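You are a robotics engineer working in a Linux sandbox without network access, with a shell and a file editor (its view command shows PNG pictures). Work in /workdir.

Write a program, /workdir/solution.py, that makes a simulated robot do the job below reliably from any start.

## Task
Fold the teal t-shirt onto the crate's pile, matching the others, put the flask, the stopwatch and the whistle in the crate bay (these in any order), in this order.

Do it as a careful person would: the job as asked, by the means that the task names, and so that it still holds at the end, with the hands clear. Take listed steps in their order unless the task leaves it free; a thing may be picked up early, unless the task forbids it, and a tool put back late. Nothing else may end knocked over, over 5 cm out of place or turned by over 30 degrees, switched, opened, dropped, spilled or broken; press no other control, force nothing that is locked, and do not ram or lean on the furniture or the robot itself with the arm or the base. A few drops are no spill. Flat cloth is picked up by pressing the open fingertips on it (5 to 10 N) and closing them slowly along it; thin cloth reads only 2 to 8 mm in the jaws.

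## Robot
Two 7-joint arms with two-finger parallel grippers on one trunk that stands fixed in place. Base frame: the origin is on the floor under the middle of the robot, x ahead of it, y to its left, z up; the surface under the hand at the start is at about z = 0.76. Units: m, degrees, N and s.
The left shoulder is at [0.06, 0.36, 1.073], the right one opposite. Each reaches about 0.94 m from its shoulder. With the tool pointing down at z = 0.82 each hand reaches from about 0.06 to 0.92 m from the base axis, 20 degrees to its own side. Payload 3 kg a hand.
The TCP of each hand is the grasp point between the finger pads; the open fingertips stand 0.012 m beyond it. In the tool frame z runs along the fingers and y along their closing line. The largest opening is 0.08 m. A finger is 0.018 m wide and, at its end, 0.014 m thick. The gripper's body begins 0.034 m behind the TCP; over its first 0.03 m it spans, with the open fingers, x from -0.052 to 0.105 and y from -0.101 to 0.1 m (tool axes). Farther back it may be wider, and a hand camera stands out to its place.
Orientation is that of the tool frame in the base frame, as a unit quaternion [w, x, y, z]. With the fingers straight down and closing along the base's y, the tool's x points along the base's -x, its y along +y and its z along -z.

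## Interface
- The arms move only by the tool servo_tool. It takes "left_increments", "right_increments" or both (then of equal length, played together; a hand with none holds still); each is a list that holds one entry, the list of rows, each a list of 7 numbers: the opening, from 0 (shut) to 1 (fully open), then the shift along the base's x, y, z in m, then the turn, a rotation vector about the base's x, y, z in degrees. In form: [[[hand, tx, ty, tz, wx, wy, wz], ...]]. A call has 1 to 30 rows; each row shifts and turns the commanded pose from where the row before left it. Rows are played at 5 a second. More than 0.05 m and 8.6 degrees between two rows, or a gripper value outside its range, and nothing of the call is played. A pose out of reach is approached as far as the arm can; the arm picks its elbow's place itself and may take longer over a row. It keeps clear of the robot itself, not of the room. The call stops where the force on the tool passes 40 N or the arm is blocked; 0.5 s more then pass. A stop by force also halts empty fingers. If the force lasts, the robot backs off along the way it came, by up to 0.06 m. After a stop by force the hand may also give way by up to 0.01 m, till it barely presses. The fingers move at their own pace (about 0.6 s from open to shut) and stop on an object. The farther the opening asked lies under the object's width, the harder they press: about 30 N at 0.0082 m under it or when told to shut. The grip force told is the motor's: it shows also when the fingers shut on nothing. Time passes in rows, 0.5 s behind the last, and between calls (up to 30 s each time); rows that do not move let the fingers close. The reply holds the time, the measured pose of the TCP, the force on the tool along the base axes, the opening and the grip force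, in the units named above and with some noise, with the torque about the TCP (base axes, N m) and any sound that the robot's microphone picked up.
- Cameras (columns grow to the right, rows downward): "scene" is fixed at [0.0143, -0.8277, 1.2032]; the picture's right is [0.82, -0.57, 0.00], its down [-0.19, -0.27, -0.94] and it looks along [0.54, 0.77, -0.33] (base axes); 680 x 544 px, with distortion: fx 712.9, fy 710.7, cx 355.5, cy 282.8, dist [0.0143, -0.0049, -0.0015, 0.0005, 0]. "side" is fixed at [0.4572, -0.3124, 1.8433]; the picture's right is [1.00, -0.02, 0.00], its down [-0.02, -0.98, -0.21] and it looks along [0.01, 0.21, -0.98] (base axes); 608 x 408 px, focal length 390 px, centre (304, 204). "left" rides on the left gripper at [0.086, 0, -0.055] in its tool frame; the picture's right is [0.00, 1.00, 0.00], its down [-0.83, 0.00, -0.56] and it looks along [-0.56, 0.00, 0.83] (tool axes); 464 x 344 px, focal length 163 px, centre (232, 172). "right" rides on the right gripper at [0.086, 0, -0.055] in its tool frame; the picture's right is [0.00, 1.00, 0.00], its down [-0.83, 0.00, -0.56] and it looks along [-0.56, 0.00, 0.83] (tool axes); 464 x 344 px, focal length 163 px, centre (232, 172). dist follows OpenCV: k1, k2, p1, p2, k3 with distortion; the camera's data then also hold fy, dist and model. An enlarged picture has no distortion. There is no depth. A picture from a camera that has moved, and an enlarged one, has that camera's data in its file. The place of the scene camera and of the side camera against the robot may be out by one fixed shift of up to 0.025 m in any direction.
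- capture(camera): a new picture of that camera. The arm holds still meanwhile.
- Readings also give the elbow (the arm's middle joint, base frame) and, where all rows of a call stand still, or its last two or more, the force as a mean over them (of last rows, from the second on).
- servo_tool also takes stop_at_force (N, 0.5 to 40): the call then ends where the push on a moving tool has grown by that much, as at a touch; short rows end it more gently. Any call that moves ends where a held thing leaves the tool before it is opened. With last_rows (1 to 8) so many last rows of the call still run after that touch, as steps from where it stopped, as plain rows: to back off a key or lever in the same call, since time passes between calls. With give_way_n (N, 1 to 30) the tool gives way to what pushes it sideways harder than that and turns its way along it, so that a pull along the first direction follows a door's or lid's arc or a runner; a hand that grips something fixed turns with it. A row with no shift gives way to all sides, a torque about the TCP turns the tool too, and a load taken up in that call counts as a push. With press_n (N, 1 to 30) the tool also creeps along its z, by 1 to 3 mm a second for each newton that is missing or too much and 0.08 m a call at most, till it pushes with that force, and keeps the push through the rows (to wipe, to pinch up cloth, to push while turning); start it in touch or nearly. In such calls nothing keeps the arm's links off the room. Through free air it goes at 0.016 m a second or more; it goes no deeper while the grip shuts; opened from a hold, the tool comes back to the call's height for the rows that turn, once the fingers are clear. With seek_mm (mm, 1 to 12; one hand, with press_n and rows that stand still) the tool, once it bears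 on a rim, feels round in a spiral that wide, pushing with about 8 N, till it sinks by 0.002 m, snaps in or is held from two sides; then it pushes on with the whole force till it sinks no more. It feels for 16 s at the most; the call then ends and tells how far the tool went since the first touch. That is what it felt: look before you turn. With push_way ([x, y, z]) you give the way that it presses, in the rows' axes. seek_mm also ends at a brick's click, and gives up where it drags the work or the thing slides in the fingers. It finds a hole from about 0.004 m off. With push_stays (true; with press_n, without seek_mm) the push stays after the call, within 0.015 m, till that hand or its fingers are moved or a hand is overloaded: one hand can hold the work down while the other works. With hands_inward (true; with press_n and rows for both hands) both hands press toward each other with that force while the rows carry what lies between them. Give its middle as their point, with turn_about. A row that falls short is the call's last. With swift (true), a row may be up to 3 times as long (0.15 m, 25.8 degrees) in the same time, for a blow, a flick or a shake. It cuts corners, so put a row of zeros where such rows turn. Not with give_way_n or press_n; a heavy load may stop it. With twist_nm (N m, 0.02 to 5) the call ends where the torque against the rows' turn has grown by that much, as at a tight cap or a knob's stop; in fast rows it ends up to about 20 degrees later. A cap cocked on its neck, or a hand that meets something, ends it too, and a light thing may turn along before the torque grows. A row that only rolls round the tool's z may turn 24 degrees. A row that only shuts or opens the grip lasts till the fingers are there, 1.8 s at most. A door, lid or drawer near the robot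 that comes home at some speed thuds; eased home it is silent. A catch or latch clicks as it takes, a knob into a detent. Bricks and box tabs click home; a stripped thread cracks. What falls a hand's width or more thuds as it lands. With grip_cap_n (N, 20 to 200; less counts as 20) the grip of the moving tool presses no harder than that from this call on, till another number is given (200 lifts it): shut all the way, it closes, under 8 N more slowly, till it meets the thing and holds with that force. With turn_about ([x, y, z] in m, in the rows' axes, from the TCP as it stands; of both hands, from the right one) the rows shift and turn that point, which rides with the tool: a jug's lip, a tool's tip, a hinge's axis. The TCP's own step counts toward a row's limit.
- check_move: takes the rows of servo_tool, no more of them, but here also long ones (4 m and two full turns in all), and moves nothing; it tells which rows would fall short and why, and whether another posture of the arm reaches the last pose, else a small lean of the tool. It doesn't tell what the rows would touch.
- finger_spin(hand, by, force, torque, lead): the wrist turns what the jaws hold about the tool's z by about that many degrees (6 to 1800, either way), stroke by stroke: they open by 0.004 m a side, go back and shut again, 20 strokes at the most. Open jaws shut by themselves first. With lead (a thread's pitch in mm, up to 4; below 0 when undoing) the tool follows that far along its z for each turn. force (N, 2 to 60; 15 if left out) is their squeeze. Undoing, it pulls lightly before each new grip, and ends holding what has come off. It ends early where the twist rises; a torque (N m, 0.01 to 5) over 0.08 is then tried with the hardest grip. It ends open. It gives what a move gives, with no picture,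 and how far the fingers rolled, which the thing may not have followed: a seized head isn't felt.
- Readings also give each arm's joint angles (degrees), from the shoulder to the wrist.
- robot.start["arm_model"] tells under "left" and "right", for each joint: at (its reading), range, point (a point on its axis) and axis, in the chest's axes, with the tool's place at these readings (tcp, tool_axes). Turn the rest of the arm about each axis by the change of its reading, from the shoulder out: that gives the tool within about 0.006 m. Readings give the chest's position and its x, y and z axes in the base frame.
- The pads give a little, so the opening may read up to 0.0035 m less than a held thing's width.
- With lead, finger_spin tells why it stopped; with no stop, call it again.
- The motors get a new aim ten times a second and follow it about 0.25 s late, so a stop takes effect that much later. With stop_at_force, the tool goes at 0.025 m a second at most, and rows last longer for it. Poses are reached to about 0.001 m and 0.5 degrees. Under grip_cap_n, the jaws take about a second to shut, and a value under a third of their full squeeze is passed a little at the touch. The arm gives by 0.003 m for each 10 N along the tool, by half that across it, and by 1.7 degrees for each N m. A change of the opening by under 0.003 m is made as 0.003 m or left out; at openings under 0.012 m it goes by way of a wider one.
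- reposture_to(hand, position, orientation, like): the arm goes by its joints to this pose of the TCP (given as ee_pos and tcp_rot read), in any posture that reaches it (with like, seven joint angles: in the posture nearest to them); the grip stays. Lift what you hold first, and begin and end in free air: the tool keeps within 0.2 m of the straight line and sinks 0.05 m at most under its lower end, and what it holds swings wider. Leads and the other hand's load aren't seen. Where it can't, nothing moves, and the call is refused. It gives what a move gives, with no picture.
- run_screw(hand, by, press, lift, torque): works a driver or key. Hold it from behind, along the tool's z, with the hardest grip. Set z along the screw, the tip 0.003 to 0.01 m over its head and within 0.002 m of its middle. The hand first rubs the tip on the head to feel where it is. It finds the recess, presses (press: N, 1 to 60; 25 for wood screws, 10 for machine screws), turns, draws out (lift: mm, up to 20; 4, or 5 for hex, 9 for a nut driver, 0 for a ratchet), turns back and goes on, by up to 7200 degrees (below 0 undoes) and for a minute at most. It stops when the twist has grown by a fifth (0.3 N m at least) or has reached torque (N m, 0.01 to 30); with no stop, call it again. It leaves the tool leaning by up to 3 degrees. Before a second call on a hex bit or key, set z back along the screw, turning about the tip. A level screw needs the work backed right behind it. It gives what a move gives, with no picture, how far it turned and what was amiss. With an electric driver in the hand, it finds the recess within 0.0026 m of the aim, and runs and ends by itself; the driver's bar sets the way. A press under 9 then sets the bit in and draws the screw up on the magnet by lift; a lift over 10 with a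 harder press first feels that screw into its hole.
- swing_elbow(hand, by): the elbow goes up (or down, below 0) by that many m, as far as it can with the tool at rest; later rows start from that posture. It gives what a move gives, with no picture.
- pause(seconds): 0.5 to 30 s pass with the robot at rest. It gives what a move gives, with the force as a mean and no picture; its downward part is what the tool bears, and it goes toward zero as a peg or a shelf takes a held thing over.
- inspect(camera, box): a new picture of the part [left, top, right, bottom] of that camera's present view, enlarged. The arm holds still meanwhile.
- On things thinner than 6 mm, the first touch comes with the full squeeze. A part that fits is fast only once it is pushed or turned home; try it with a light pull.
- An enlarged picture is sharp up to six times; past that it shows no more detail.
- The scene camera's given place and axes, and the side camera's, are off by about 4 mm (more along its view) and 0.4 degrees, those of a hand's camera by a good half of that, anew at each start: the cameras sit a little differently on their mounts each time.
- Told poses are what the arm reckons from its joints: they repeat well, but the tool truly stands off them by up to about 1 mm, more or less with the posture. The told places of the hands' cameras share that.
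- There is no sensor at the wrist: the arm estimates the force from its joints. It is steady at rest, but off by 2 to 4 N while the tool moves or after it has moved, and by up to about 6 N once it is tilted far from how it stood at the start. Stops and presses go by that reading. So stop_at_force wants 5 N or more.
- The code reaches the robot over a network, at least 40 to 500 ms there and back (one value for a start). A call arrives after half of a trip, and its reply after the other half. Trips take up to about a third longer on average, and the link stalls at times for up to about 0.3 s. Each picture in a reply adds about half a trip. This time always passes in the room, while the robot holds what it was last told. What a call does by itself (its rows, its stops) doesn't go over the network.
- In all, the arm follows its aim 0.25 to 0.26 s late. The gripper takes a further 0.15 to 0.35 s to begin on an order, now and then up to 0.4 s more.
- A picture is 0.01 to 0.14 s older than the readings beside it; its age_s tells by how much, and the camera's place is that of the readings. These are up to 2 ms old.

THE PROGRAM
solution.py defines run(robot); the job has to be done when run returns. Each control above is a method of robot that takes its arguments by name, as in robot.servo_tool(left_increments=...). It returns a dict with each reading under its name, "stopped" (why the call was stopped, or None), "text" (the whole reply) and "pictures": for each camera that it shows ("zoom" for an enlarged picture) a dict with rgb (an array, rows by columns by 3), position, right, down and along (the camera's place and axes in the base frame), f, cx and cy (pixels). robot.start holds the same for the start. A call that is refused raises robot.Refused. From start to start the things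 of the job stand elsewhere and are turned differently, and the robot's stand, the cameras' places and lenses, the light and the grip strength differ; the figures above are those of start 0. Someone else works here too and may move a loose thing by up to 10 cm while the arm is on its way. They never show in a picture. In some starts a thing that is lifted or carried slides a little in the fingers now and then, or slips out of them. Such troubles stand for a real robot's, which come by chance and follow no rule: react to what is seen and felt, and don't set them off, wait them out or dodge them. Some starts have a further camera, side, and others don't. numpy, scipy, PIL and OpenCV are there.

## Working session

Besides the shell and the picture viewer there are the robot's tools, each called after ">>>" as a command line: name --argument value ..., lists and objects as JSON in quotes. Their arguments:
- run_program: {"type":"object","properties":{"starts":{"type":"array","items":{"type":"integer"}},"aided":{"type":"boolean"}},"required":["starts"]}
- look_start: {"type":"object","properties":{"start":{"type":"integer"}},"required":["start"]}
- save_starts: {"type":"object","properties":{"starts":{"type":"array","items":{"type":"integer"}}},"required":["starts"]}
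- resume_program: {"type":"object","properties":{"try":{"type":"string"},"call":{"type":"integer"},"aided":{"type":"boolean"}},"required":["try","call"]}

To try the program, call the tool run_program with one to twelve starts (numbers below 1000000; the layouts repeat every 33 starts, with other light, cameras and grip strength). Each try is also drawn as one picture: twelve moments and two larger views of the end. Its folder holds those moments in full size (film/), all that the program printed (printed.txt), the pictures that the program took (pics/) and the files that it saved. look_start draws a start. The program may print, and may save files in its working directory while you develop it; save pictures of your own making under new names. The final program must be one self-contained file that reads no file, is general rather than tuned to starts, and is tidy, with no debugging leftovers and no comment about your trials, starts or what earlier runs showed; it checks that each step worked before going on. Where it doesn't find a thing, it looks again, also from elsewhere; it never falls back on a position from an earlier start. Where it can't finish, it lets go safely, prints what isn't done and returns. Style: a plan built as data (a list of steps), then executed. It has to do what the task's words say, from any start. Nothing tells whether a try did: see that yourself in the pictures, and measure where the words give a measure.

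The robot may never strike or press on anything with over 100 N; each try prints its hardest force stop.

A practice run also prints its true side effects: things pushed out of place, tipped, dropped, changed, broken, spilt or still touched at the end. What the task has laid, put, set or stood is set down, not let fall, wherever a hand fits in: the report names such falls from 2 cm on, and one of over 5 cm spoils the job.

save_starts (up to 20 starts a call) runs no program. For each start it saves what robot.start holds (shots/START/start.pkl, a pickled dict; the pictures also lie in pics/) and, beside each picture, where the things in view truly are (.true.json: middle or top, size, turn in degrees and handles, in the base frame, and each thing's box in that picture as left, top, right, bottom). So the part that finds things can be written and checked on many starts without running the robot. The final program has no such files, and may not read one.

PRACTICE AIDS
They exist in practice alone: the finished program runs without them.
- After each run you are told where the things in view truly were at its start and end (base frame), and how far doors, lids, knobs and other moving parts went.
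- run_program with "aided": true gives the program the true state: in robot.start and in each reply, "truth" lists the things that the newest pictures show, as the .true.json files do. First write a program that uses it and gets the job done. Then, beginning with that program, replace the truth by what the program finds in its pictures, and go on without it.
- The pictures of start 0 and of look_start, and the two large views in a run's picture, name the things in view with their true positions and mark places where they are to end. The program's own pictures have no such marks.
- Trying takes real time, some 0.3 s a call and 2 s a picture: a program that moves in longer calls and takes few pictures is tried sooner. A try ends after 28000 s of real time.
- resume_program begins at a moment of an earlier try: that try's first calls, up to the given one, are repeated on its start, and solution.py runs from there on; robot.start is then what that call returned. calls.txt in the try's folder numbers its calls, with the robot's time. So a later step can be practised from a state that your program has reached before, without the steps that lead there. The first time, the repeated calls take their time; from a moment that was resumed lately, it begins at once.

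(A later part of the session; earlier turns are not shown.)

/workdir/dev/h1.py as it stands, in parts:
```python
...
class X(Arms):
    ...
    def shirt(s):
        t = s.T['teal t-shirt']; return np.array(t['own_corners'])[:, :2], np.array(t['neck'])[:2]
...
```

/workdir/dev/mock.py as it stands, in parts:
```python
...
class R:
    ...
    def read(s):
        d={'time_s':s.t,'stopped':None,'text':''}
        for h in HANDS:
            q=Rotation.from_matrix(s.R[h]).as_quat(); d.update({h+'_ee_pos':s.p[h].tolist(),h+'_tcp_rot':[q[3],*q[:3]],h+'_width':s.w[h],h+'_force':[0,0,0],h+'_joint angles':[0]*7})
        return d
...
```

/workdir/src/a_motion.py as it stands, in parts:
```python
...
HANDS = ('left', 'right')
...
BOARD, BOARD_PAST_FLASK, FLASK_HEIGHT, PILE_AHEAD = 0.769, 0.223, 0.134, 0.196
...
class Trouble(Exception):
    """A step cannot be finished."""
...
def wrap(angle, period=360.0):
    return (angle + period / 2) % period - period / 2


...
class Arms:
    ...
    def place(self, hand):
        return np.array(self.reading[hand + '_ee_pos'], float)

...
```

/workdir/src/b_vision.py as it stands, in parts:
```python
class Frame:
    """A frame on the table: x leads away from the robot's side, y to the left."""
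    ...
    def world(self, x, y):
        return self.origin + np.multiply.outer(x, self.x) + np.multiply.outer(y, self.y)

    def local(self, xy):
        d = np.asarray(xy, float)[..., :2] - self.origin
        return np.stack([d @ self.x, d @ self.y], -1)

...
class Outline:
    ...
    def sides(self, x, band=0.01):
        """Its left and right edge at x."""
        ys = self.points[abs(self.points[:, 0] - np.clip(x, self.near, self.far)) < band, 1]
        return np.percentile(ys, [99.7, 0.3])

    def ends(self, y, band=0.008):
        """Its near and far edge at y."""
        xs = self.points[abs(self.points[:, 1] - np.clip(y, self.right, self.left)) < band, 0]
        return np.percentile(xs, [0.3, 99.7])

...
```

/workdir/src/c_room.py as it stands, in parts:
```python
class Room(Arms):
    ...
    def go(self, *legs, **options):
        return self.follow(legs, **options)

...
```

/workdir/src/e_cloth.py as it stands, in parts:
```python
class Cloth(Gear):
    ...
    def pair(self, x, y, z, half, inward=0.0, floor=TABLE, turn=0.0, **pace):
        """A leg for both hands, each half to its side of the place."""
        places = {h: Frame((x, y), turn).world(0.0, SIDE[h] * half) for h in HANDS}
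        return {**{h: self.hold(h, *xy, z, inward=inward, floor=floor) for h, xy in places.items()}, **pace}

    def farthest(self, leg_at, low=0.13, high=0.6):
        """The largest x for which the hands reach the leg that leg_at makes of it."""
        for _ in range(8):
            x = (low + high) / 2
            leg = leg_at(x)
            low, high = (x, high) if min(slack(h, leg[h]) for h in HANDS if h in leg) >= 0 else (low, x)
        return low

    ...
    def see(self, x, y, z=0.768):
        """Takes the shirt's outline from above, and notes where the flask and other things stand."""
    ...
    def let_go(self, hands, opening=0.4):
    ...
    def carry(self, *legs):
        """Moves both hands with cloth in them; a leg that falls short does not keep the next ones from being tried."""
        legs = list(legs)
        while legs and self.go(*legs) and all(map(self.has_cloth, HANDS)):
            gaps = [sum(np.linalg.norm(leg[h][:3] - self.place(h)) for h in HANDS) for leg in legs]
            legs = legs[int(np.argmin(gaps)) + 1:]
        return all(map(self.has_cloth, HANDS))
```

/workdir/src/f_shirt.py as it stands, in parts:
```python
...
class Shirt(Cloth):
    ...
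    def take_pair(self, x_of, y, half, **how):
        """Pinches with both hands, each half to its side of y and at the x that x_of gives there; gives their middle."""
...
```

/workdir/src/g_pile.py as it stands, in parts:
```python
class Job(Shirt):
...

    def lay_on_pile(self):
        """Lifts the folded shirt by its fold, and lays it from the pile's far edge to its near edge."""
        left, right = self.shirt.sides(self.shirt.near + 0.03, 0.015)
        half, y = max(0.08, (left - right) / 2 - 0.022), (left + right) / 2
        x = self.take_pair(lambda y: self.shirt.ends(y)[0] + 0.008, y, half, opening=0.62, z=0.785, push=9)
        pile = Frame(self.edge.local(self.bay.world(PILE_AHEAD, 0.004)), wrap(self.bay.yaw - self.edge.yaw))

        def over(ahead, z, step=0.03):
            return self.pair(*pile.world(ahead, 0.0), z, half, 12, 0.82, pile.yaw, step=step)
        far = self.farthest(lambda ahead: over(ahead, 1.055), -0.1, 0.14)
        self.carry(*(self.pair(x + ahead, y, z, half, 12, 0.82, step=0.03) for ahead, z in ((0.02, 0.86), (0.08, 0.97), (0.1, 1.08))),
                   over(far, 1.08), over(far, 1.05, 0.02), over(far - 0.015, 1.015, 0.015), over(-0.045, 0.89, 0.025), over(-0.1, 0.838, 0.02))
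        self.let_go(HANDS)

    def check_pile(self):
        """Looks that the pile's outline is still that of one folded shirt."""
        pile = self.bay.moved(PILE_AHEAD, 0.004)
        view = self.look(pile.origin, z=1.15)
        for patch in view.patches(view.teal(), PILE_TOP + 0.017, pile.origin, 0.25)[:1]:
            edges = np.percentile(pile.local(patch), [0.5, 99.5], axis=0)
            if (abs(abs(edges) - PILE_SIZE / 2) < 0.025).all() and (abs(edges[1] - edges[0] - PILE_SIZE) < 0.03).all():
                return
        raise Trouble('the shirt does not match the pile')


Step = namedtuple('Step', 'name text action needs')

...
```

View /workdir/tmp/a.png

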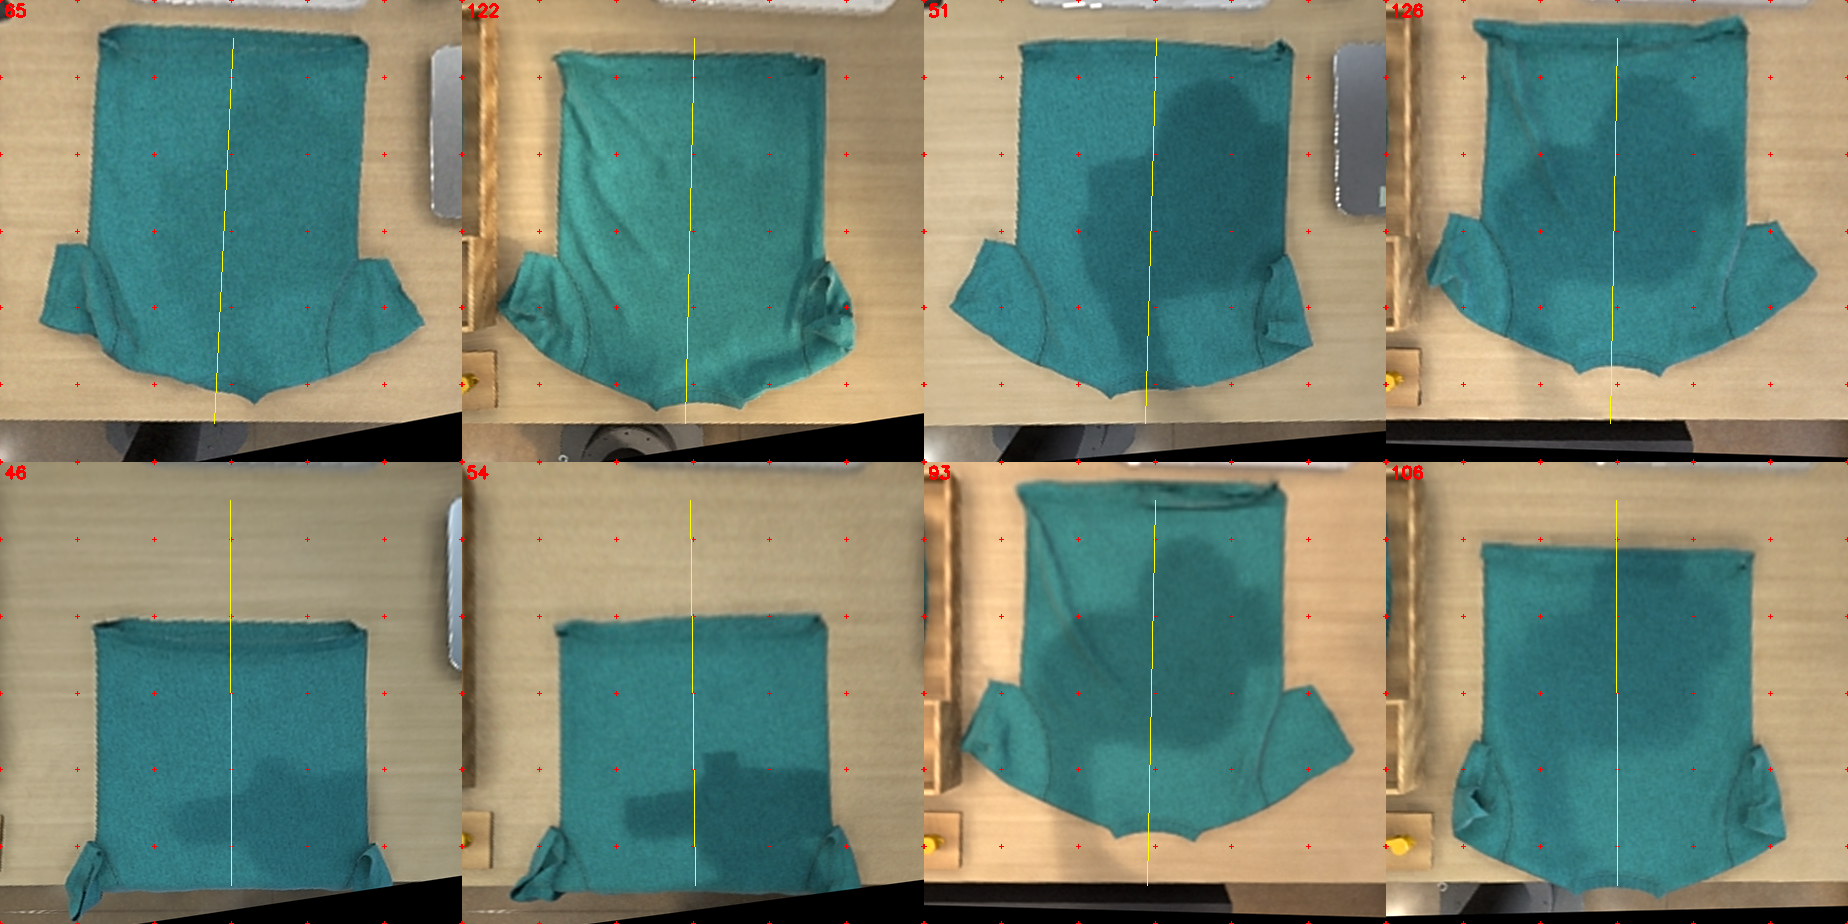

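```bash
cd /workdir && for r in runs/02[1-7]*; do awk '/> fold_in_half/{f=1} /> draw_crate/{if(f)print s; f=0} f&&/SEEN/{s=$0}' $r/log.txt | sed 's/.*SEEN x \[\(.*\)\] y \[\([^]]*\)\].*print \([0-9]*\).*/\1 \2 \3/; s/,//g' | awk '{printf "%.3f/%.3f/%d ", $2-$1, $3-$4, $5}'; done; echo; python3 - <<'E'
p='src/g_pile.py'; s=open(p).read()
old=s[s.index("    def lay_on_pile"):s.index("    def check_pile")]
new='''    def lay_on_pile(self):
        """Lifts the folded shirt by its fold and lays it from the pile's far edge to its near edge; after an early slip it begins again."""
        pile = Frame(self.edge.local(self.bay.world(PILE_AHEAD, 0.004)), wrap(self.bay.yaw - self.edge.yaw))
        for _ in range(3):
            left, right = self.shirt.sides(self.shirt.near + 0.03, 0.015)
            half, y = np.clip((left - right) / 2 - 0.022, 0.08, 0.11), (left + right) / 2
            x = self.take_pair(lambda y: self.shirt.ends(y)[0] + 0.008, y, half, opening=0.62, z=0.785, push=9)

            def above(ahead, z):
                return self.pair(x + ahead, y, z, half, 12, 0.82, step=0.03)

            def over(ahead, z, step=0.03):
                return self.pair(*pile.world(ahead, 0.0), z, half, 12, 0.82, pile.yaw, step=step)
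            far = self.farthest(lambda ahead: over(ahead, 1.055), -0.1, 0.14)
            laying = [over(far, 1.08), over(far, 1.05, 0.02), over(far - 0.015, 1.015, 0.015), over(-0.045, 0.89, 0.025), over(-0.1, 0.838, 0.02)]
            held = self.carry(above(0.02, 0.86), above(0.08, 0.97), above(0.1, 1.08), *laying)
            there = abs(pile.local(self.edge.local((self.place('left') + self.place('right')) / 2))[1]) < 0.1
            if not held:
                self.go(*(laying[-2:] if there else [above(0.05, max(self.aim['left'][2] - 0.1, 0.83)), above(0.0, 0.8)]))
            self.let_go(HANDS)
            if held or there:
                return
            self.see(x + 0.1, y, 0.778)
        raise Trouble('the shirt kept slipping from the fingers')

'''
s=s.replace(old,new); open(p,'w').write(s)
E
cat src/b_vision.py
```

```text
0.240/0.212/912 0.237/0.216/949 0.238/0.218/913 0.234/0.294/0 0.218/0.204/805 0.222/0.190/1117 0.256/0.266/817 0.224/0.202/869 0.254/0.210/802 0.236/0.238/904 0.220/0.202/810 0.218/0.196/1048 0.244/0.210/651 0.216/0.206/683 0.236/0.200/852 0.211/0.206/417 0.220/0.209/882 0.226/0.208/865 0.230/0.202/890 0.226/0.216/803 0.228/0.244/1259 0.230/0.204/819 0.232/0.198/918 0.228/0.212/1088 0.232/0.214/1015 0.232/0.208/673 0.236/0.202/550 0.216/0.207/1002 0.208/0.214/793 0.234/0.218/795 0.234/0.210/823 0.226/0.212/626 0.236/0.210/803 0.228/0.208/821 


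class Frame:
    """A frame on the table: x leads away from the robot's side, y to the left."""

    def __init__(self, origin, yaw):
        self.origin, self.yaw = np.array(origin[:2], float), float(yaw)
        self.x, self.y = direction(yaw), direction(yaw + 90)

    def world(self, x, y):
        return self.origin + np.multiply.outer(x, self.x) + np.multiply.outer(y, self.y)

    def local(self, xy):
        d = np.asarray(xy, float)[..., :2] - self.origin
        return np.stack([d @ self.x, d @ self.y], -1)

    def moved(self, x, y, turn=0.0):
        return Frame(self.world(x, y), self.yaw + turn)


class View:
    """A picture of a hand camera, taken with the fingers open."""

    def __init__(self, picture, edge=None, wood=None):
        self.camera, self.edge = picture, edge
        self.rgb = cv2.GaussianBlur(picture['rgb'].astype(np.float32), (0, 0), 0.6) + 1.0
        rows, columns = np.indices(self.rgb.shape[:2]) + 0.5
        across, down = (columns - picture['cx']) / picture['f'], (rows - picture['cy']) / picture['f']
        self.clear = (down < 0.24) | ((abs(across) < 0.33) & (down < 0.8))
        self.light = np.log(self.rgb.mean(-1))
        self.channels = r, g, b = np.moveaxis(self.rgb, -1, 0)
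        woody = self.clear & (r > 1.1 * b) & (g > 0.75 * r) & (g < 1.05 * r) & (r >= np.median(r))
        self.wood = np.median(self.rgb[woody if woody.any() else self.clear], 0) if wood is None else wood

    def pixel(self, xy, z):
        c = self.camera
        d = np.concatenate([xy, np.broadcast_to(z, xy.shape[:-1])[..., None]], -1) - c['position']
        depth = np.maximum(d @ c['along'], 1e-3)
        return np.stack([c['cx'] + c['f'] * (d @ c['right']) / depth, c['cy'] + c['f'] * (d @ c['down']) / depth], -1) - 0.5

    def sample(self, image, xy, z, outside=0.0):
        """The image's values at these points of the level z."""
        at = self.pixel(xy, z)
        return ndimage.map_coordinates(image.astype(np.float32), [at[..., 1], at[..., 0]], order=1, cval=outside)

    def teal(self):
        r, g, b = self.channels
        return ((g + b) / 2 - r > 0.08 * (g + b) + 3) & (b < 1.3 * g + 4) & (b > 0.7 * g) & self.clear

    def orange(self):
        r, g, b = self.channels
        return (r / g > 1.5 * self.wood[0] / self.wood[1]) & (r > 2.2 * b) & (r > 0.3 * self.wood[0]) & self.clear

    def yellow(self, most_blue):
        r, g, b = self.channels / self.wood[:, None, None]
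        return (g > 0.7 * r) & (g < 1.1 * r) & (b < most_blue * g) & (g > 0.5) & self.clear

    def white(self, least_blue, over_red=1.15):
        r, _, b = self.channels / self.wood[:, None, None]
        return (b > least_blue) & (b > over_red * r) & self.clear

    def patches(self, mask, z, centre, radius, cell=0.002, least=2):
        """The patches of a mask on the level z over the table near a place, largest first, each as an array of points."""
        steps = np.arange(-radius, radius, cell)
        grid = centre + np.stack(np.meshgrid(steps, steps, indexing='ij'), -1)
        level = ndimage.binary_fill_holes(self.sample(mask, grid, z) > 0.5)
        labels, count = ndimage.label(ndimage.binary_opening(level, iterations=least))
        patches = sorted((grid[labels == k + 1] for k in range(count)), key=len, reverse=True)
        return [p for p in patches if not self.edge or self.edge.local(p.mean(0))[0] > -0.01]


def rectangle(points):
    """Frame at the middle of the smallest rectangle round the points, and that rectangle's sides."""
    centre, sides, angle = cv2.minAreaRect(points.astype(np.float32))
    return Frame(centre, angle), np.array(sides)


def rim_score(view, frame, shifts):
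    """How well the crate's light rim shows if its bay lies at the frame, moved by each of the shifts."""
    near, far, side = -0.053, 0.341, 0.137
    lines = [((near, -side), (near, side), BAY_RIM), ((-near, -side), (-near, side), BAY_RIM), ((far, -side), (far, side), LOW_RIM)]
    for y in (-side, side):
        lines += [((near, y), (-near, y), BAY_RIM), ((0.08, y), (far, y), LOW_RIM)]
    total = []
    for a, b, z in lines:
        a, b = frame.world(*a), frame.world(*b)
        points = np.linspace(a, b, int(np.linalg.norm(b - a) / 0.012)) + shifts[:, None]
        aside = 0.0055 * direction(heading(b - a) + 90)
        on, left, right = (view.sample(view.light, points + k * aside, z, np.nan) for k in (0, 1, -1))
        total.append(np.nan_to_num(np.clip(on - (left + right) / 2, -0.2, 0.2)))
    return np.concatenate(total, 1).mean(1)


def fit_crate(view, guess):
    """The bay's frame near a guess, and its score."""
    for span, step, turns in ((0.036, 0.004, range(-9, 10, 3)), (0.005, 0.001, np.arange(-2, 2.1, 0.5))):
        steps = np.arange(-span, span + 1e-6, step)
        shifts = np.stack(np.meshgrid(steps, steps), -1).reshape(-1, 2)
        frames = [guess.moved(0.15, 0, turn).moved(-0.15, 0) for turn in turns]
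        scores = np.array([rim_score(view, frame, shifts) for frame in frames])
        i, k = np.unravel_index(scores.argmax(), scores.shape)
        guess = Frame(frames[i].origin + shifts[k], frames[i].yaw)
    return guess, scores.max()


def find_crate(view, centre, radius, known=None):
    """The bay's frame and its score, from the teal patches that could be the pile; None if no rim shows."""
    guesses = [known] if known else []
    for patch in view.patches(view.teal(), PILE_TOP, centre, radius, 0.004)[:4]:
        if 0.03 < len(patch) * 0.004 ** 2 < 0.1:
            frame = rectangle(patch)[0]
            guesses += [frame.moved(0, 0, turn).moved(-PILE_AHEAD, 0) for turn in (0, 90, 180, 270)]
    fits = [fit_crate(view, g) for g in guesses if g.x @ (g.origin - [0.06, 0.0]) > 0]
    best = max(fits, key=lambda fit: fit[1], default=(None, 0.0))
    return (Frame(best[0].origin, wrap(best[0].yaw)), best[1]) if best[1] > 0.075 else None


def find_table_edge(view, bay):
    """A frame on the table's near edge, in front of the bay."""
    along, out, best = np.linspace(-0.4, 0.3, 70), np.arange(-0.34, -0.07, 0.002), (0.0, None)
    for turn in np.arange(-8, 8.1, 0.5):
        frame = bay.moved(0, 0, turn)
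        grid = frame.world(*np.meshgrid(out, along, indexing='ij'))
        colours = np.stack([view.sample(np.log(view.rgb[..., k]), grid, TABLE, np.nan) for k in range(3)], -1)
        step = np.percentile(np.nan_to_num(np.linalg.norm(colours[4:] - colours[:-4], axis=-1)), [35, 50, 65], axis=1).mean(0)
        strong = np.flatnonzero(step > 0.6 * step.max())
        inner = strong[strong > strong.max() - 5]
        if step[inner].max() > best[0]:
            best = step[inner].max(), frame.moved(np.average(out[2:-2][inner], weights=step[inner]), 0)
    return best[1] if best[0] > 0.1 else None


def flask_overlap(view, orange, xy, foot):
    """Share of the orange pixels round an upright flask at xy that its body would explain, and the reverse."""
    ring = direction(np.arange(0, 360, 15)).T
    shapes = [np.concatenate([view.pixel(xy + radius * ring, foot + z) for z in levels])
              for radius, levels in ((0.025, (0.0, 0.108)), (0.021, (0.116, FLASK_HEIGHT)))]
    corner = np.maximum(shapes[0].min(0) - 15, 0).astype(int)
    seen = orange[corner[1]:int(max(shapes[0][:, 1].max(), 0)) + 15, corner[0]:int(max(shapes[0][:, 0].max(), 0)) + 15]
    if not seen.any():
        return 0.0
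    drawn = np.zeros(seen.shape, np.uint8)
    for shape, value in zip(shapes, (255, 0)):
        cv2.fillConvexPoly(drawn, cv2.convexHull(np.int32((shape - corner) * 16)), value, cv2.LINE_AA, 4)
    both = (drawn / 255.0)[seen].sum()
    return both / (drawn.sum() / 255.0 + seen.sum() - both)


def find_flask(view, centre, radius):
    """Place of the upright flask; being round, it has no direction."""
    orange, best = ndimage.binary_closing(view.orange(), iterations=2), (0.42, None)
    for patch in view.patches(orange, BOARD + 0.05, centre, radius + 0.05, least=1)[:4]:
        xy = patch.mean(0)
        for span in (0.03, 0.008, 0.002):
            steps = np.linspace(-span, span, 7)
            score, x, y = max((flask_overlap(view, orange, xy + [x, y], BOARD), x, y) for x in steps for y in steps)
            xy = xy + [x, y]
        if score > best[0]:
            best = score, (xy, None)
    return best[1]


def find_stopwatch(view, centre, radius):
    """Middle of the stopwatch's white face, and the direction of its crown."""
    masks = (view.white(blue) for blue in (1.22, 0.95, 1.4))
    for patch in (p for mask in masks for p in view.patches(mask, BOARD + 0.017, centre, radius + 0.03, 0.001, 4)):
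        frame, sides = rectangle(patch)
        if 0.04 < sides.min() and sides.max() < 0.064 and 0.7 < len(patch) * 1e-6 / sides.prod() < 0.9:
            xy, ways = patch.mean(0), direction(np.arange(0, 360, 4)).T
            ring = xy + np.multiply.outer([0.031, 0.033], ways)
            blue = view.sample(np.log(view.rgb[..., 2] / view.rgb[..., 0]), ring, BOARD + 0.01).mean(0)
            grey = np.maximum(blue - ndimage.median_filter(blue, 15, mode='wrap'), 0) ** 2
            return xy, heading(grey @ ways)
    return None


def find_whistle(view, centre, radius):
    """Middle of the whistle's barrel, and the direction of its mouthpiece."""
    cloth = ndimage.binary_fill_holes(view.teal())
    masks = (view.yellow(blue) for blue in (0.62, 0.56, 0.68, 0.5))
    for patch in (p for mask in masks for p in view.patches(mask, BOARD + 0.013, centre, radius + 0.03, 0.001)):
        frame, sides = rectangle(patch)
        if 0.013 < sides.min() < 0.034 and 0.032 < sides.max() < 0.06 and view.sample(cloth, patch, BOARD).mean() < 0.5:
            crowd = (np.linalg.norm(patch[:, None] - patch, axis=-1) < 0.011).sum(1)
            barrel = patch[crowd >= 0.95 * crowd.max()].mean(0)
            along = np.linalg.svd(patch - patch.mean(0), full_matrices=False)[2][0]
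            return barrel, heading(along * np.sign(along @ (frame.origin - barrel)))
    return None


def find_clutter(view, centre):
    """Points, 1 cm apart, of the larger things on the table that are neither wood nor cloth."""
    mask = view.white(0.6, 1.35) & ~ndimage.binary_dilation(ndimage.binary_fill_holes(view.teal()), iterations=2)
    return np.concatenate([np.zeros((0, 2)), *view.patches(mask, TABLE + 0.015, centre, 0.45, 0.01)])


class Outline:
    """The shirt as seen from above: points in the frame of the table's edge."""

    def __init__(self, points, printed):
        self.points, self.printed = points, printed
        (self.near, self.right), (self.far, self.left) = np.percentile(points, [0.2, 99.8], axis=0)
        self.middle = points.mean(0)

    def sides(self, x, band=0.01):
        """Its left and right edge at x."""
        ys = self.points[abs(self.points[:, 0] - np.clip(x, self.near, self.far)) < band, 1]
        return np.percentile(ys, [99.7, 0.3])

    def ends(self, y, band=0.008):
        """Its near and far edge at y."""
        xs = self.points[abs(self.points[:, 1] - np.clip(y, self.right, self.left)) < band, 0]
        return np.percentile(xs, [0.3, 99.7])

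    def tip(self, way, depth=0.004):
        """The middle of its outermost part in a direction."""
        out = self.points @ unit(way)
        return self.points[out > out.max() - depth].mean(0)

    def rim(self, place, way, inset):
        """Where a line through the place leaves it in a direction, less the inset."""
        line = Frame(place, heading(way))
        along, aside = line.local(self.points).T
        return line.world(np.percentile(along[abs(aside) < max(0.008, abs(aside).min() + 0.003)], 99.7) - inset, 0.0)

    def near_flap(self):
        """A place on the flap that sticks out of a heap towards the robot's left."""
        tip = self.tip((-0.72, 0.69))
        return Frame(tip, heading(self.middle - tip)).world(0.023, 0.014)


def find_shirt(view, edge, bay, centre, z):
    """Outline of the largest teal thing on the table outside the crate; centre is given in the edge's frame."""
    steps = np.arange(-0.42, 0.42, 0.002)
    grid = centre + np.stack(np.meshgrid(steps, steps, indexing='ij'), -1)
    world = edge.world(grid[..., 0], grid[..., 1])
    free = (grid[..., 0] > -0.004) & ((abs(bay.local(world) - [0.144, 0.0]) - [0.2, 0.14]).max(-1) > 0.012)
    teal = (view.sample(view.teal(), world, z) > 0.5) & free
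    whole = ndimage.binary_fill_holes(ndimage.binary_closing(teal, iterations=3))
    labels = ndimage.label(ndimage.binary_opening(whole, iterations=2))[0]
    light, green = (view.sample(view.rgb[..., k], world, z) for k in (0, 1))
    sizes = np.bincount(labels[teal & (green > 1.45 * light)], minlength=2)[1:]
    if sizes.max() * 0.002 ** 2 < 0.008:
        return None
    shirt = labels == sizes.argmax() + 1
    return Outline(grid[shirt], grid[ndimage.binary_erosion(shirt, iterations=6) & (light > 2.5 * np.median(light[shirt]) + 10)])
```

```bash
cd /workdir && ls src dev && wc -l src/*.py && cat dev/mk.sh
```

```text
dev:
base0.py
big.py
chain.py
dry.py
e1.py
e2.py
e3.py
e5.py
e5a.py
f1.py
f2.py
f3.py
f4.py
g1.py
h1.py
layouts.py
mk.sh
mock.py
mont.py
p1.py
p2.py
pile.py
places.py
r1.py
reachtab.py
sheet.py
stats.py
strip.py
t_28.py
t_clut.py
t_crate.py
t_fetch.py
t_fold.py
t_gear.py
t_heap.py
t_heap2.py
t_heap3.py
t_hem.py
t_left.py
t_meas.py
t_neck.py
t_piece.py
t_reach.py
top.py
u1.py
v_heap.py
vis.py
which.py
wrap.py
x1.py

src:
a_motion.py
b_vision.py
c_room.py
d_gear.py
e_cloth.py
f_shirt.py
g_pile.py
  199 src/a_motion.py
  246 src/b_vision.py
  111 src/c_room.py
  143 src/d_gear.py
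  121 src/e_cloth.py
  222 src/f_shirt.py
  159 src/g_pile.py
 1201 total
#!/bin/sh
cd /workdir; cat src/[a-g]_*.py dev/wrap.py "$@" > solution.py; python3 -c "import ast;ast.parse(open('solution.py').read())"
```

```bash
cd /workdir && cat src/a_motion.py src/c_room.py
```

```text
from collections import namedtuple

import cv2
import numpy as np
from scipy import ndimage
from scipy.spatial.transform import Rotation

HANDS = ('left', 'right')
SIDE = {'left': 1, 'right': -1}
SHOULDER = {'left': np.array([0.06, 0.36, 1.073]), 'right': np.array([0.06, -0.36, 1.073])}
YAW_RANGE = {'left': (-200.0, 110.0), 'right': (-110.0, 200.0)}
ARM_FOLDED, ARM_SPAN, ELBOW_STRAIGHT = 0.24, 0.712, 27
TABLE, BAY_FLOOR, BAY_RIM, LOW_RIM, PILE_TOP = 0.76, 0.768, 0.815, 0.79, 0.809
BOARD, BOARD_PAST_FLASK, FLASK_HEIGHT, PILE_AHEAD = 0.769, 0.223, 0.134, 0.196
PILE_SIZE = np.array([0.244, 0.215])
DOWN = np.diag([-1.0, 1.0, -1.0])
ROW_SHIFT, ROW_TURN = 0.048, 8.0
BODY = np.array([[x, y, -0.036] for x in (-0.036, 0.036) for y in (-0.1, -0.05, 0.0, 0.05, 0.1)]
                + [[x, y, -0.036] for x in (0.07, 0.088, 0.105) for y in (-0.022, 0.0, 0.022)] + [[-0.052, 0.0, -0.04]])


class Trouble(Exception):
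    """A step cannot be finished."""


def tool(p):
    """Tool axes of a pose [x, y, z, yaw, lean x, lean y, opening]; the fingers point towards the lean."""
    lean, turn = (cv2.Rodrigues(np.radians(v))[0] for v in ([p[5], -p[4], 0.0], [0.0, 0.0, p[3]]))
    return lean @ turn @ DOWN


def pose(xy, z, yaw, lean=(0.0, 0.0), grip=0.0):
    return np.array([xy[0], xy[1], z, yaw, lean[0], lean[1], grip], float)


def raised(p, by):
    return p + [0, 0, by, 0, 0, 0, 0]


def unit(v):
    v = np.asarray(v, float)
    return v / max(np.linalg.norm(v), 1e-9)


def heading(v):
    return np.degrees(np.arctan2(v[1], v[0]))


def direction(angle):
    return np.array([np.cos(np.radians(angle)), np.sin(np.radians(angle))])


def wrap(angle, period=360.0):
    return (angle + period / 2) % period - period / 2


def other(hand):
    return HANDS[1 - HANDS.index(hand)]


def stretch(hand, p):
    """Distance from the shoulder to the wrist at pose p."""
    along = tool(p)[:, 2]
    out = p[:3] - 0.2069 * along - SHOULDER[hand]
    return np.linalg.norm(out - 0.088 * unit(out - (out @ along) * along))


def slack(hand, p):
    """By how many metres the wrist stays inside the arm's span at pose p."""
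    return ARM_SPAN - stretch(hand, p)


def ease(hand, p):
    """Like slack, but also small where the arm has to fold up tightly."""
    return min(slack(hand, p), stretch(hand, p) - ARM_FOLDED)


def body(p):
    """Points on the outside of the gripper's body and camera."""
    return p[:3] + BODY @ tool(p).T


def bearing(hand, xy):
    return heading(np.asarray(xy[:2]) - SHOULDER[hand][:2])


def within_reach(hand, p):
    """Pose p, drawn back where it would stretch the arm straight."""
    return np.array([*(p[:2] + min(slack(hand, p) + 0.003, 0.0) * direction(bearing(hand, p))), *p[2:]])


def wrist_allows(hand, xy, yaw):
    low, high = YAW_RANGE[hand]
    return low <= yaw - bearing(hand, xy) <= high


def reach(hand, xy, z, yaw, grip=0.0, level=False, floor=TABLE, lean=(0.0, 0.0)):
    """The pose at this place that leans least from the given lean; level keeps the closing line level."""
    best, most_room = pose(xy, z, yaw, lean, grip), -np.inf
    cramped = stretch(hand, best) < ARM_FOLDED
    out, along = direction(bearing(hand, xy)) * (-1 if cramped else 1), direction(yaw)
    along = along if along @ out >= 0 or (cramped and level) else -along
    for angle in range(0, 25 if cramped else 67, 2):
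        for way in [along] if level else [out, unit(out + along), along]:
            p = pose(xy, z, yaw, np.add(lean, angle * way), grip)
            room = ease(hand, p)
            if room > most_room and (angle == 0 or body(p)[:, 2].min() > floor + 0.007):
                best, most_room = p, room
                if room >= 0:
                    return p
    return best


class Arms:
    """Moves both arms through waypoints of the form [x, y, z, yaw, lean x, lean y, opening]."""

    def __init__(self, robot):
        self.robot = robot
        self.reading = robot.start
        self.aim = {h: pose(self.place(h), self.place(h)[2], 0.0, grip=1.0) for h in HANDS}

    def place(self, hand):
        return np.array(self.reading[hand + '_ee_pos'], float)

    def axes(self, hand):
        w, x, y, z = self.reading[hand + '_tcp_rot']
        return Rotation.from_quat([x, y, z, w]).as_matrix()

    def width(self, hand):
        return self.reading[hand + '_width']

    def at(self, hand, **change):
        """The hand's present aim, with some of its entries changed."""
        p = self.aim[hand].copy()
        for name, value in change.items():
            p[('x', 'y', 'z', 'yaw', 'lean_x', 'lean_y', 'grip').index(name)] = value
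        return p

    def send(self, rows, **options):
        lists = {h + '_increments': [[[float(v) for v in row] for row in r]] for h, r in rows.items()}
        self.reading = self.robot.servo_tool(**lists, **options)
        return self.reading['stopped']

    def follow(self, legs, **options):
        """Each leg is a dict of goal poses by hand, with 'step' (m a row) and 'rows' (at least) if wanted."""
        hands = [h for h in HANDS if any(h in leg for leg in legs)]
        scale = 3.0 if options.get('swift') else 1.0
        track = {h: [self.aim[h]] for h in hands}
        for leg in legs:
            moves = {h: np.asarray(leg.get(h, track[h][-1]), float) - track[h][-1] for h in hands}
            step = min(leg.get('step', 1.0), ROW_SHIFT * scale)
            count = max(max(np.linalg.norm(m[:3]) / step, np.hypot(abs(m[3]) + 0.3 * np.hypot(m[4], m[5]), np.hypot(m[4], m[5])) / ROW_TURN / scale) for m in moves.values())
            count = max(int(np.ceil(count - 1e-6)), leg.get('rows', 1))
            for h in hands:
                first = track[h][-1]
                track[h] += [first + moves[h] * (i + 1) / count for i in range(count)]
        total = len(track[hands[0]]) - 1
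        for begin in range(1, total + 1, 27):
            part = {h: track[h][begin:begin + 27] for h in hands}
            rows = {h: self.rows_through(h, part[h], scale) for h in hands}
            longest = max(len(r) for r in rows.values())
            rows = {h: [[r[0][0], 0, 0, 0, 0, 0, 0]] * (longest - len(r)) + r for h, r in rows.items()}
            stopped = self.send(rows, **options)
            for h in hands:
                self.aim[h] = part[h][-1].copy()
                if stopped or np.linalg.norm(self.place(h) - self.aim[h][:3]) > 0.02:
                    self.settle_aim(h, part[h])
                    stopped = stopped or 'short of the goal'
            if stopped:
                return stopped
        return None

    def settle_aim(self, hand, poses):
        """After a move that ended early, take the aim from where the hand really is."""
        now, axes = self.place(hand), self.axes(hand)
        near = min(poses, key=lambda p: np.linalg.norm(p[:3] - now) + 0.1 * np.linalg.norm(tool(p) - axes))
        lean = np.degrees(np.arccos(np.clip(-axes[2, 2], -1, 1))) * unit(axes[:2, 2])
        upright = DOWN @ tool(pose(now, 0.0, 0.0, lean)).T @ axes
        yaw = heading(upright[:2, 1]) - 90.0
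        self.aim[hand] = pose(now, now[2], near[3] + wrap(yaw - near[3]), lean, near[6])

    def rows_through(self, hand, poses, scale):
        place, axes, rows = self.place(hand), self.axes(hand), []
        for p in poses:
            goal, p = tool(p), within_reach(hand, p)
            shift, turn = p[:3] - place, Rotation.from_matrix(goal @ axes.T).as_rotvec(degrees=True)
            over = max(np.linalg.norm(shift) / 0.0497, np.linalg.norm(turn) / 8.55) / scale
            parts = max(int(np.ceil(over)), 1)
            rows += [[np.clip(p[6], 0, 1), *(shift / parts), *(turn / parts)]] * parts
            place, axes = p[:3], goal
        return rows

    def pinch(self, hands, push=7):
        """Presses the open fingertips on the cloth and closes them slowly along it."""
        for steps in ([1, 1, 1, 1, 1, 0.8, 0.6, 0.4, 0.2, 0, 0], [0.1, 0, 0]):
            if not self.send({h: [[self.aim[h][6] * s, 0, 0, 0, 0, 0, 0] for s in steps] for h in hands}, press_n=push, push_way=[0, 0, -1]):
                break
        for h in hands:
            self.aim[h][:3], self.aim[h][6] = self.place(h), 0.0


class Room(Arms):
    """Looks round, and keeps what it has found."""

    def __init__(self, robot):
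        super().__init__(robot)
        self.bay = self.edge = None

    def go(self, *legs, **options):
        return self.follow(legs, **options)

    def reposture(self, hand, place, like):
        try:
            self.reading = self.robot.reposture_to(hand=hand, position=[float(v) for v in place], orientation=list(self.reading[hand + '_tcp_rot']), like=[float(a) for a in like])
            self.aim[hand][:3] = place
        except self.robot.Refused:
            pass

    def untwist(self, hand):
        """Brings the elbow back over the line from shoulder to wrist; the hand must be in free air."""
        joints, p = self.reading[hand + '_joint angles'], self.aim[hand]
        if abs(joints[2]) >= 18 and p[2] >= 0.95:
            side, way = -SIDE[hand], bearing(hand, p)
            self.reposture(hand, self.place(hand), [side * way, joints[1], 0.0, joints[3], 0.0, joints[5], np.clip(side * (way - p[3]), -200, 200)])

    def unlock(self, hand):
        """Bends an elbow that is stretched straight or beyond, where rows cannot draw the hand back."""
        joints, place = list(self.reading[hand + '_joint angles']), self.place(hand)
        if joints[3] < ELBOW_STRAIGHT + 3 and place[2] > 0.83:
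            self.reposture(hand, place + [*(-0.07 * direction(bearing(hand, place))), 0.05], [joints[0], joints[1] - 35, joints[2], 75, *joints[4:]])

    def rest(self, hand, busy=0.0):
        """A pose out of the way of the other hand, which works at y = busy."""
        out = np.clip(0.5 + SIDE[hand] * busy, 0.48, 0.78)
        return pose([0.55 - 0.3 * out, SIDE[hand] * out], 1.15, 0.0, grip=self.aim[hand][6])

    def fly(self, goals, clear):
        goals = {h: p for h, p in goals.items() if abs(p - self.aim[h]).max() > 0.002}
        for h in goals:
            self.unlock(h)
        far = [h for h, p in goals.items() if np.linalg.norm(p[:2] - self.aim[h][:2]) > 0.12 or abs(p[3] - self.aim[h][3]) > 30]
        legs = [{h: self.at(h, z=clear) for h in far if self.aim[h][2] < clear - 0.01},
                {h: np.array([*p[:2], max(p[2], clear) if h in far else p[2], *p[3:]]) for h, p in goals.items()},
                {h: goals[h] for h in far if goals[h][2] < clear}]
        stopped = goals and self.go(*filter(None, legs))
        for h in goals:
            self.untwist(h)
        return stopped

    def travel(self, goals, clear=0.97):
        """Takes empty hands to their goals over everything on the table; a hand without a goal makes room."""
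        goals = {**{h: self.rest(h, round(goals[other(h)][1], 1)) for h in HANDS if h not in goals}, **goals}
        if self.fly(goals, clear):
            for h, p in goals.items():
                self.fly({h: p}, clear)

    def best_hand(self, *places, measure=ease):
        """The hand that works most easily at all these places."""
        def comfort(hand):
            return min(0.06, *(measure(hand, pose(xy, 0.88, 0.0)) for xy in places)) - 0.01 * np.linalg.norm(places[-1] - SHOULDER[hand][:2])
        return max(HANDS, key=comfort)

    def picture(self, hand):
        return View(self.robot.capture(camera=hand)['pictures'][hand], self.edge)

    def close_up(self, hand, view, xy, z, radius):
        """An enlarged picture round a place that the hand's last view shows."""
        corners = view.pixel(xy + radius * direction(np.arange(0, 360, 45)).T, z)
        size = np.array(view.rgb.shape[1::-1])
        low, high = np.clip(corners.min(0), 0, size), np.clip(corners.max(0), 0, size)
        if (high - low).min() < 30:
            return view
        return View(self.robot.inspect(camera=hand, box=[int(v) for v in (*low, *high)])['pictures']['zoom'], self.edge, view.wood)

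    def look(self, xy, hand=None, z=1.2):
        """A view from above of the place xy."""
        hand = hand or self.best_hand(xy)
        yaw = 0.5 * bearing(hand, xy)
        for tilt in (16, 12, 22, 8, 28, 4, 0, -5, -10, -15, -20, -28):
            p = pose(xy + (0.009 * tilt - 0.077) * direction(yaw), z, yaw, -tilt * direction(yaw), 1.0)
            if ease(hand, p) > 0.01:
                break
        self.travel({hand: p})
        return self.picture(hand)

    def survey(self):
        """Finds the crate and the table's edge."""
        for turn, x in ((0, 0.42), (45, 0.42), (-45, 0.42), (0, 0.55)):
            self.travel({h: pose([x, y], 1.3, turn, grip=1.0) for h, y in zip(HANDS, (0.33, -0.33))})
            leads = [find_crate(self.picture(h), np.array([0.65, y]), 0.66) for h, y in zip(HANDS, (0.33, -0.33))]
            for lead, _ in sorted(filter(None, leads), key=lambda fit: -fit[1]):
                for z in (1.14, 1.22):
                    view = self.look(lead.world(0.03, -0.03), z=z)
                    fit = find_crate(view, lead.world(PILE_AHEAD, 0), 0.3, lead)
                    self.edge = find_table_edge(view, fit[0]) if fit and fit[1] > 0.11 else None
                    if self.edge:
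                        self.bay = fit[0]
                        return
        raise Trouble('the crate was not found')

    def find_bay(self):
        """Measures the crate's place anew."""
        for z, x in ((1.14, 0.03), (1.22, 0.1), (1.1, -0.03)):
            view = self.look(self.bay.world(x, 0), z=z)
            fit = find_crate(view, self.bay.world(PILE_AHEAD, 0), 0.3, self.bay)
            if fit and fit[1] > 0.09:
                if np.linalg.norm(fit[0].origin - self.bay.origin) > 0.006 or abs(wrap(fit[0].yaw - self.bay.yaw)) > 1.5:
                    self.bay = fit[0]
                return
        self.survey()
```

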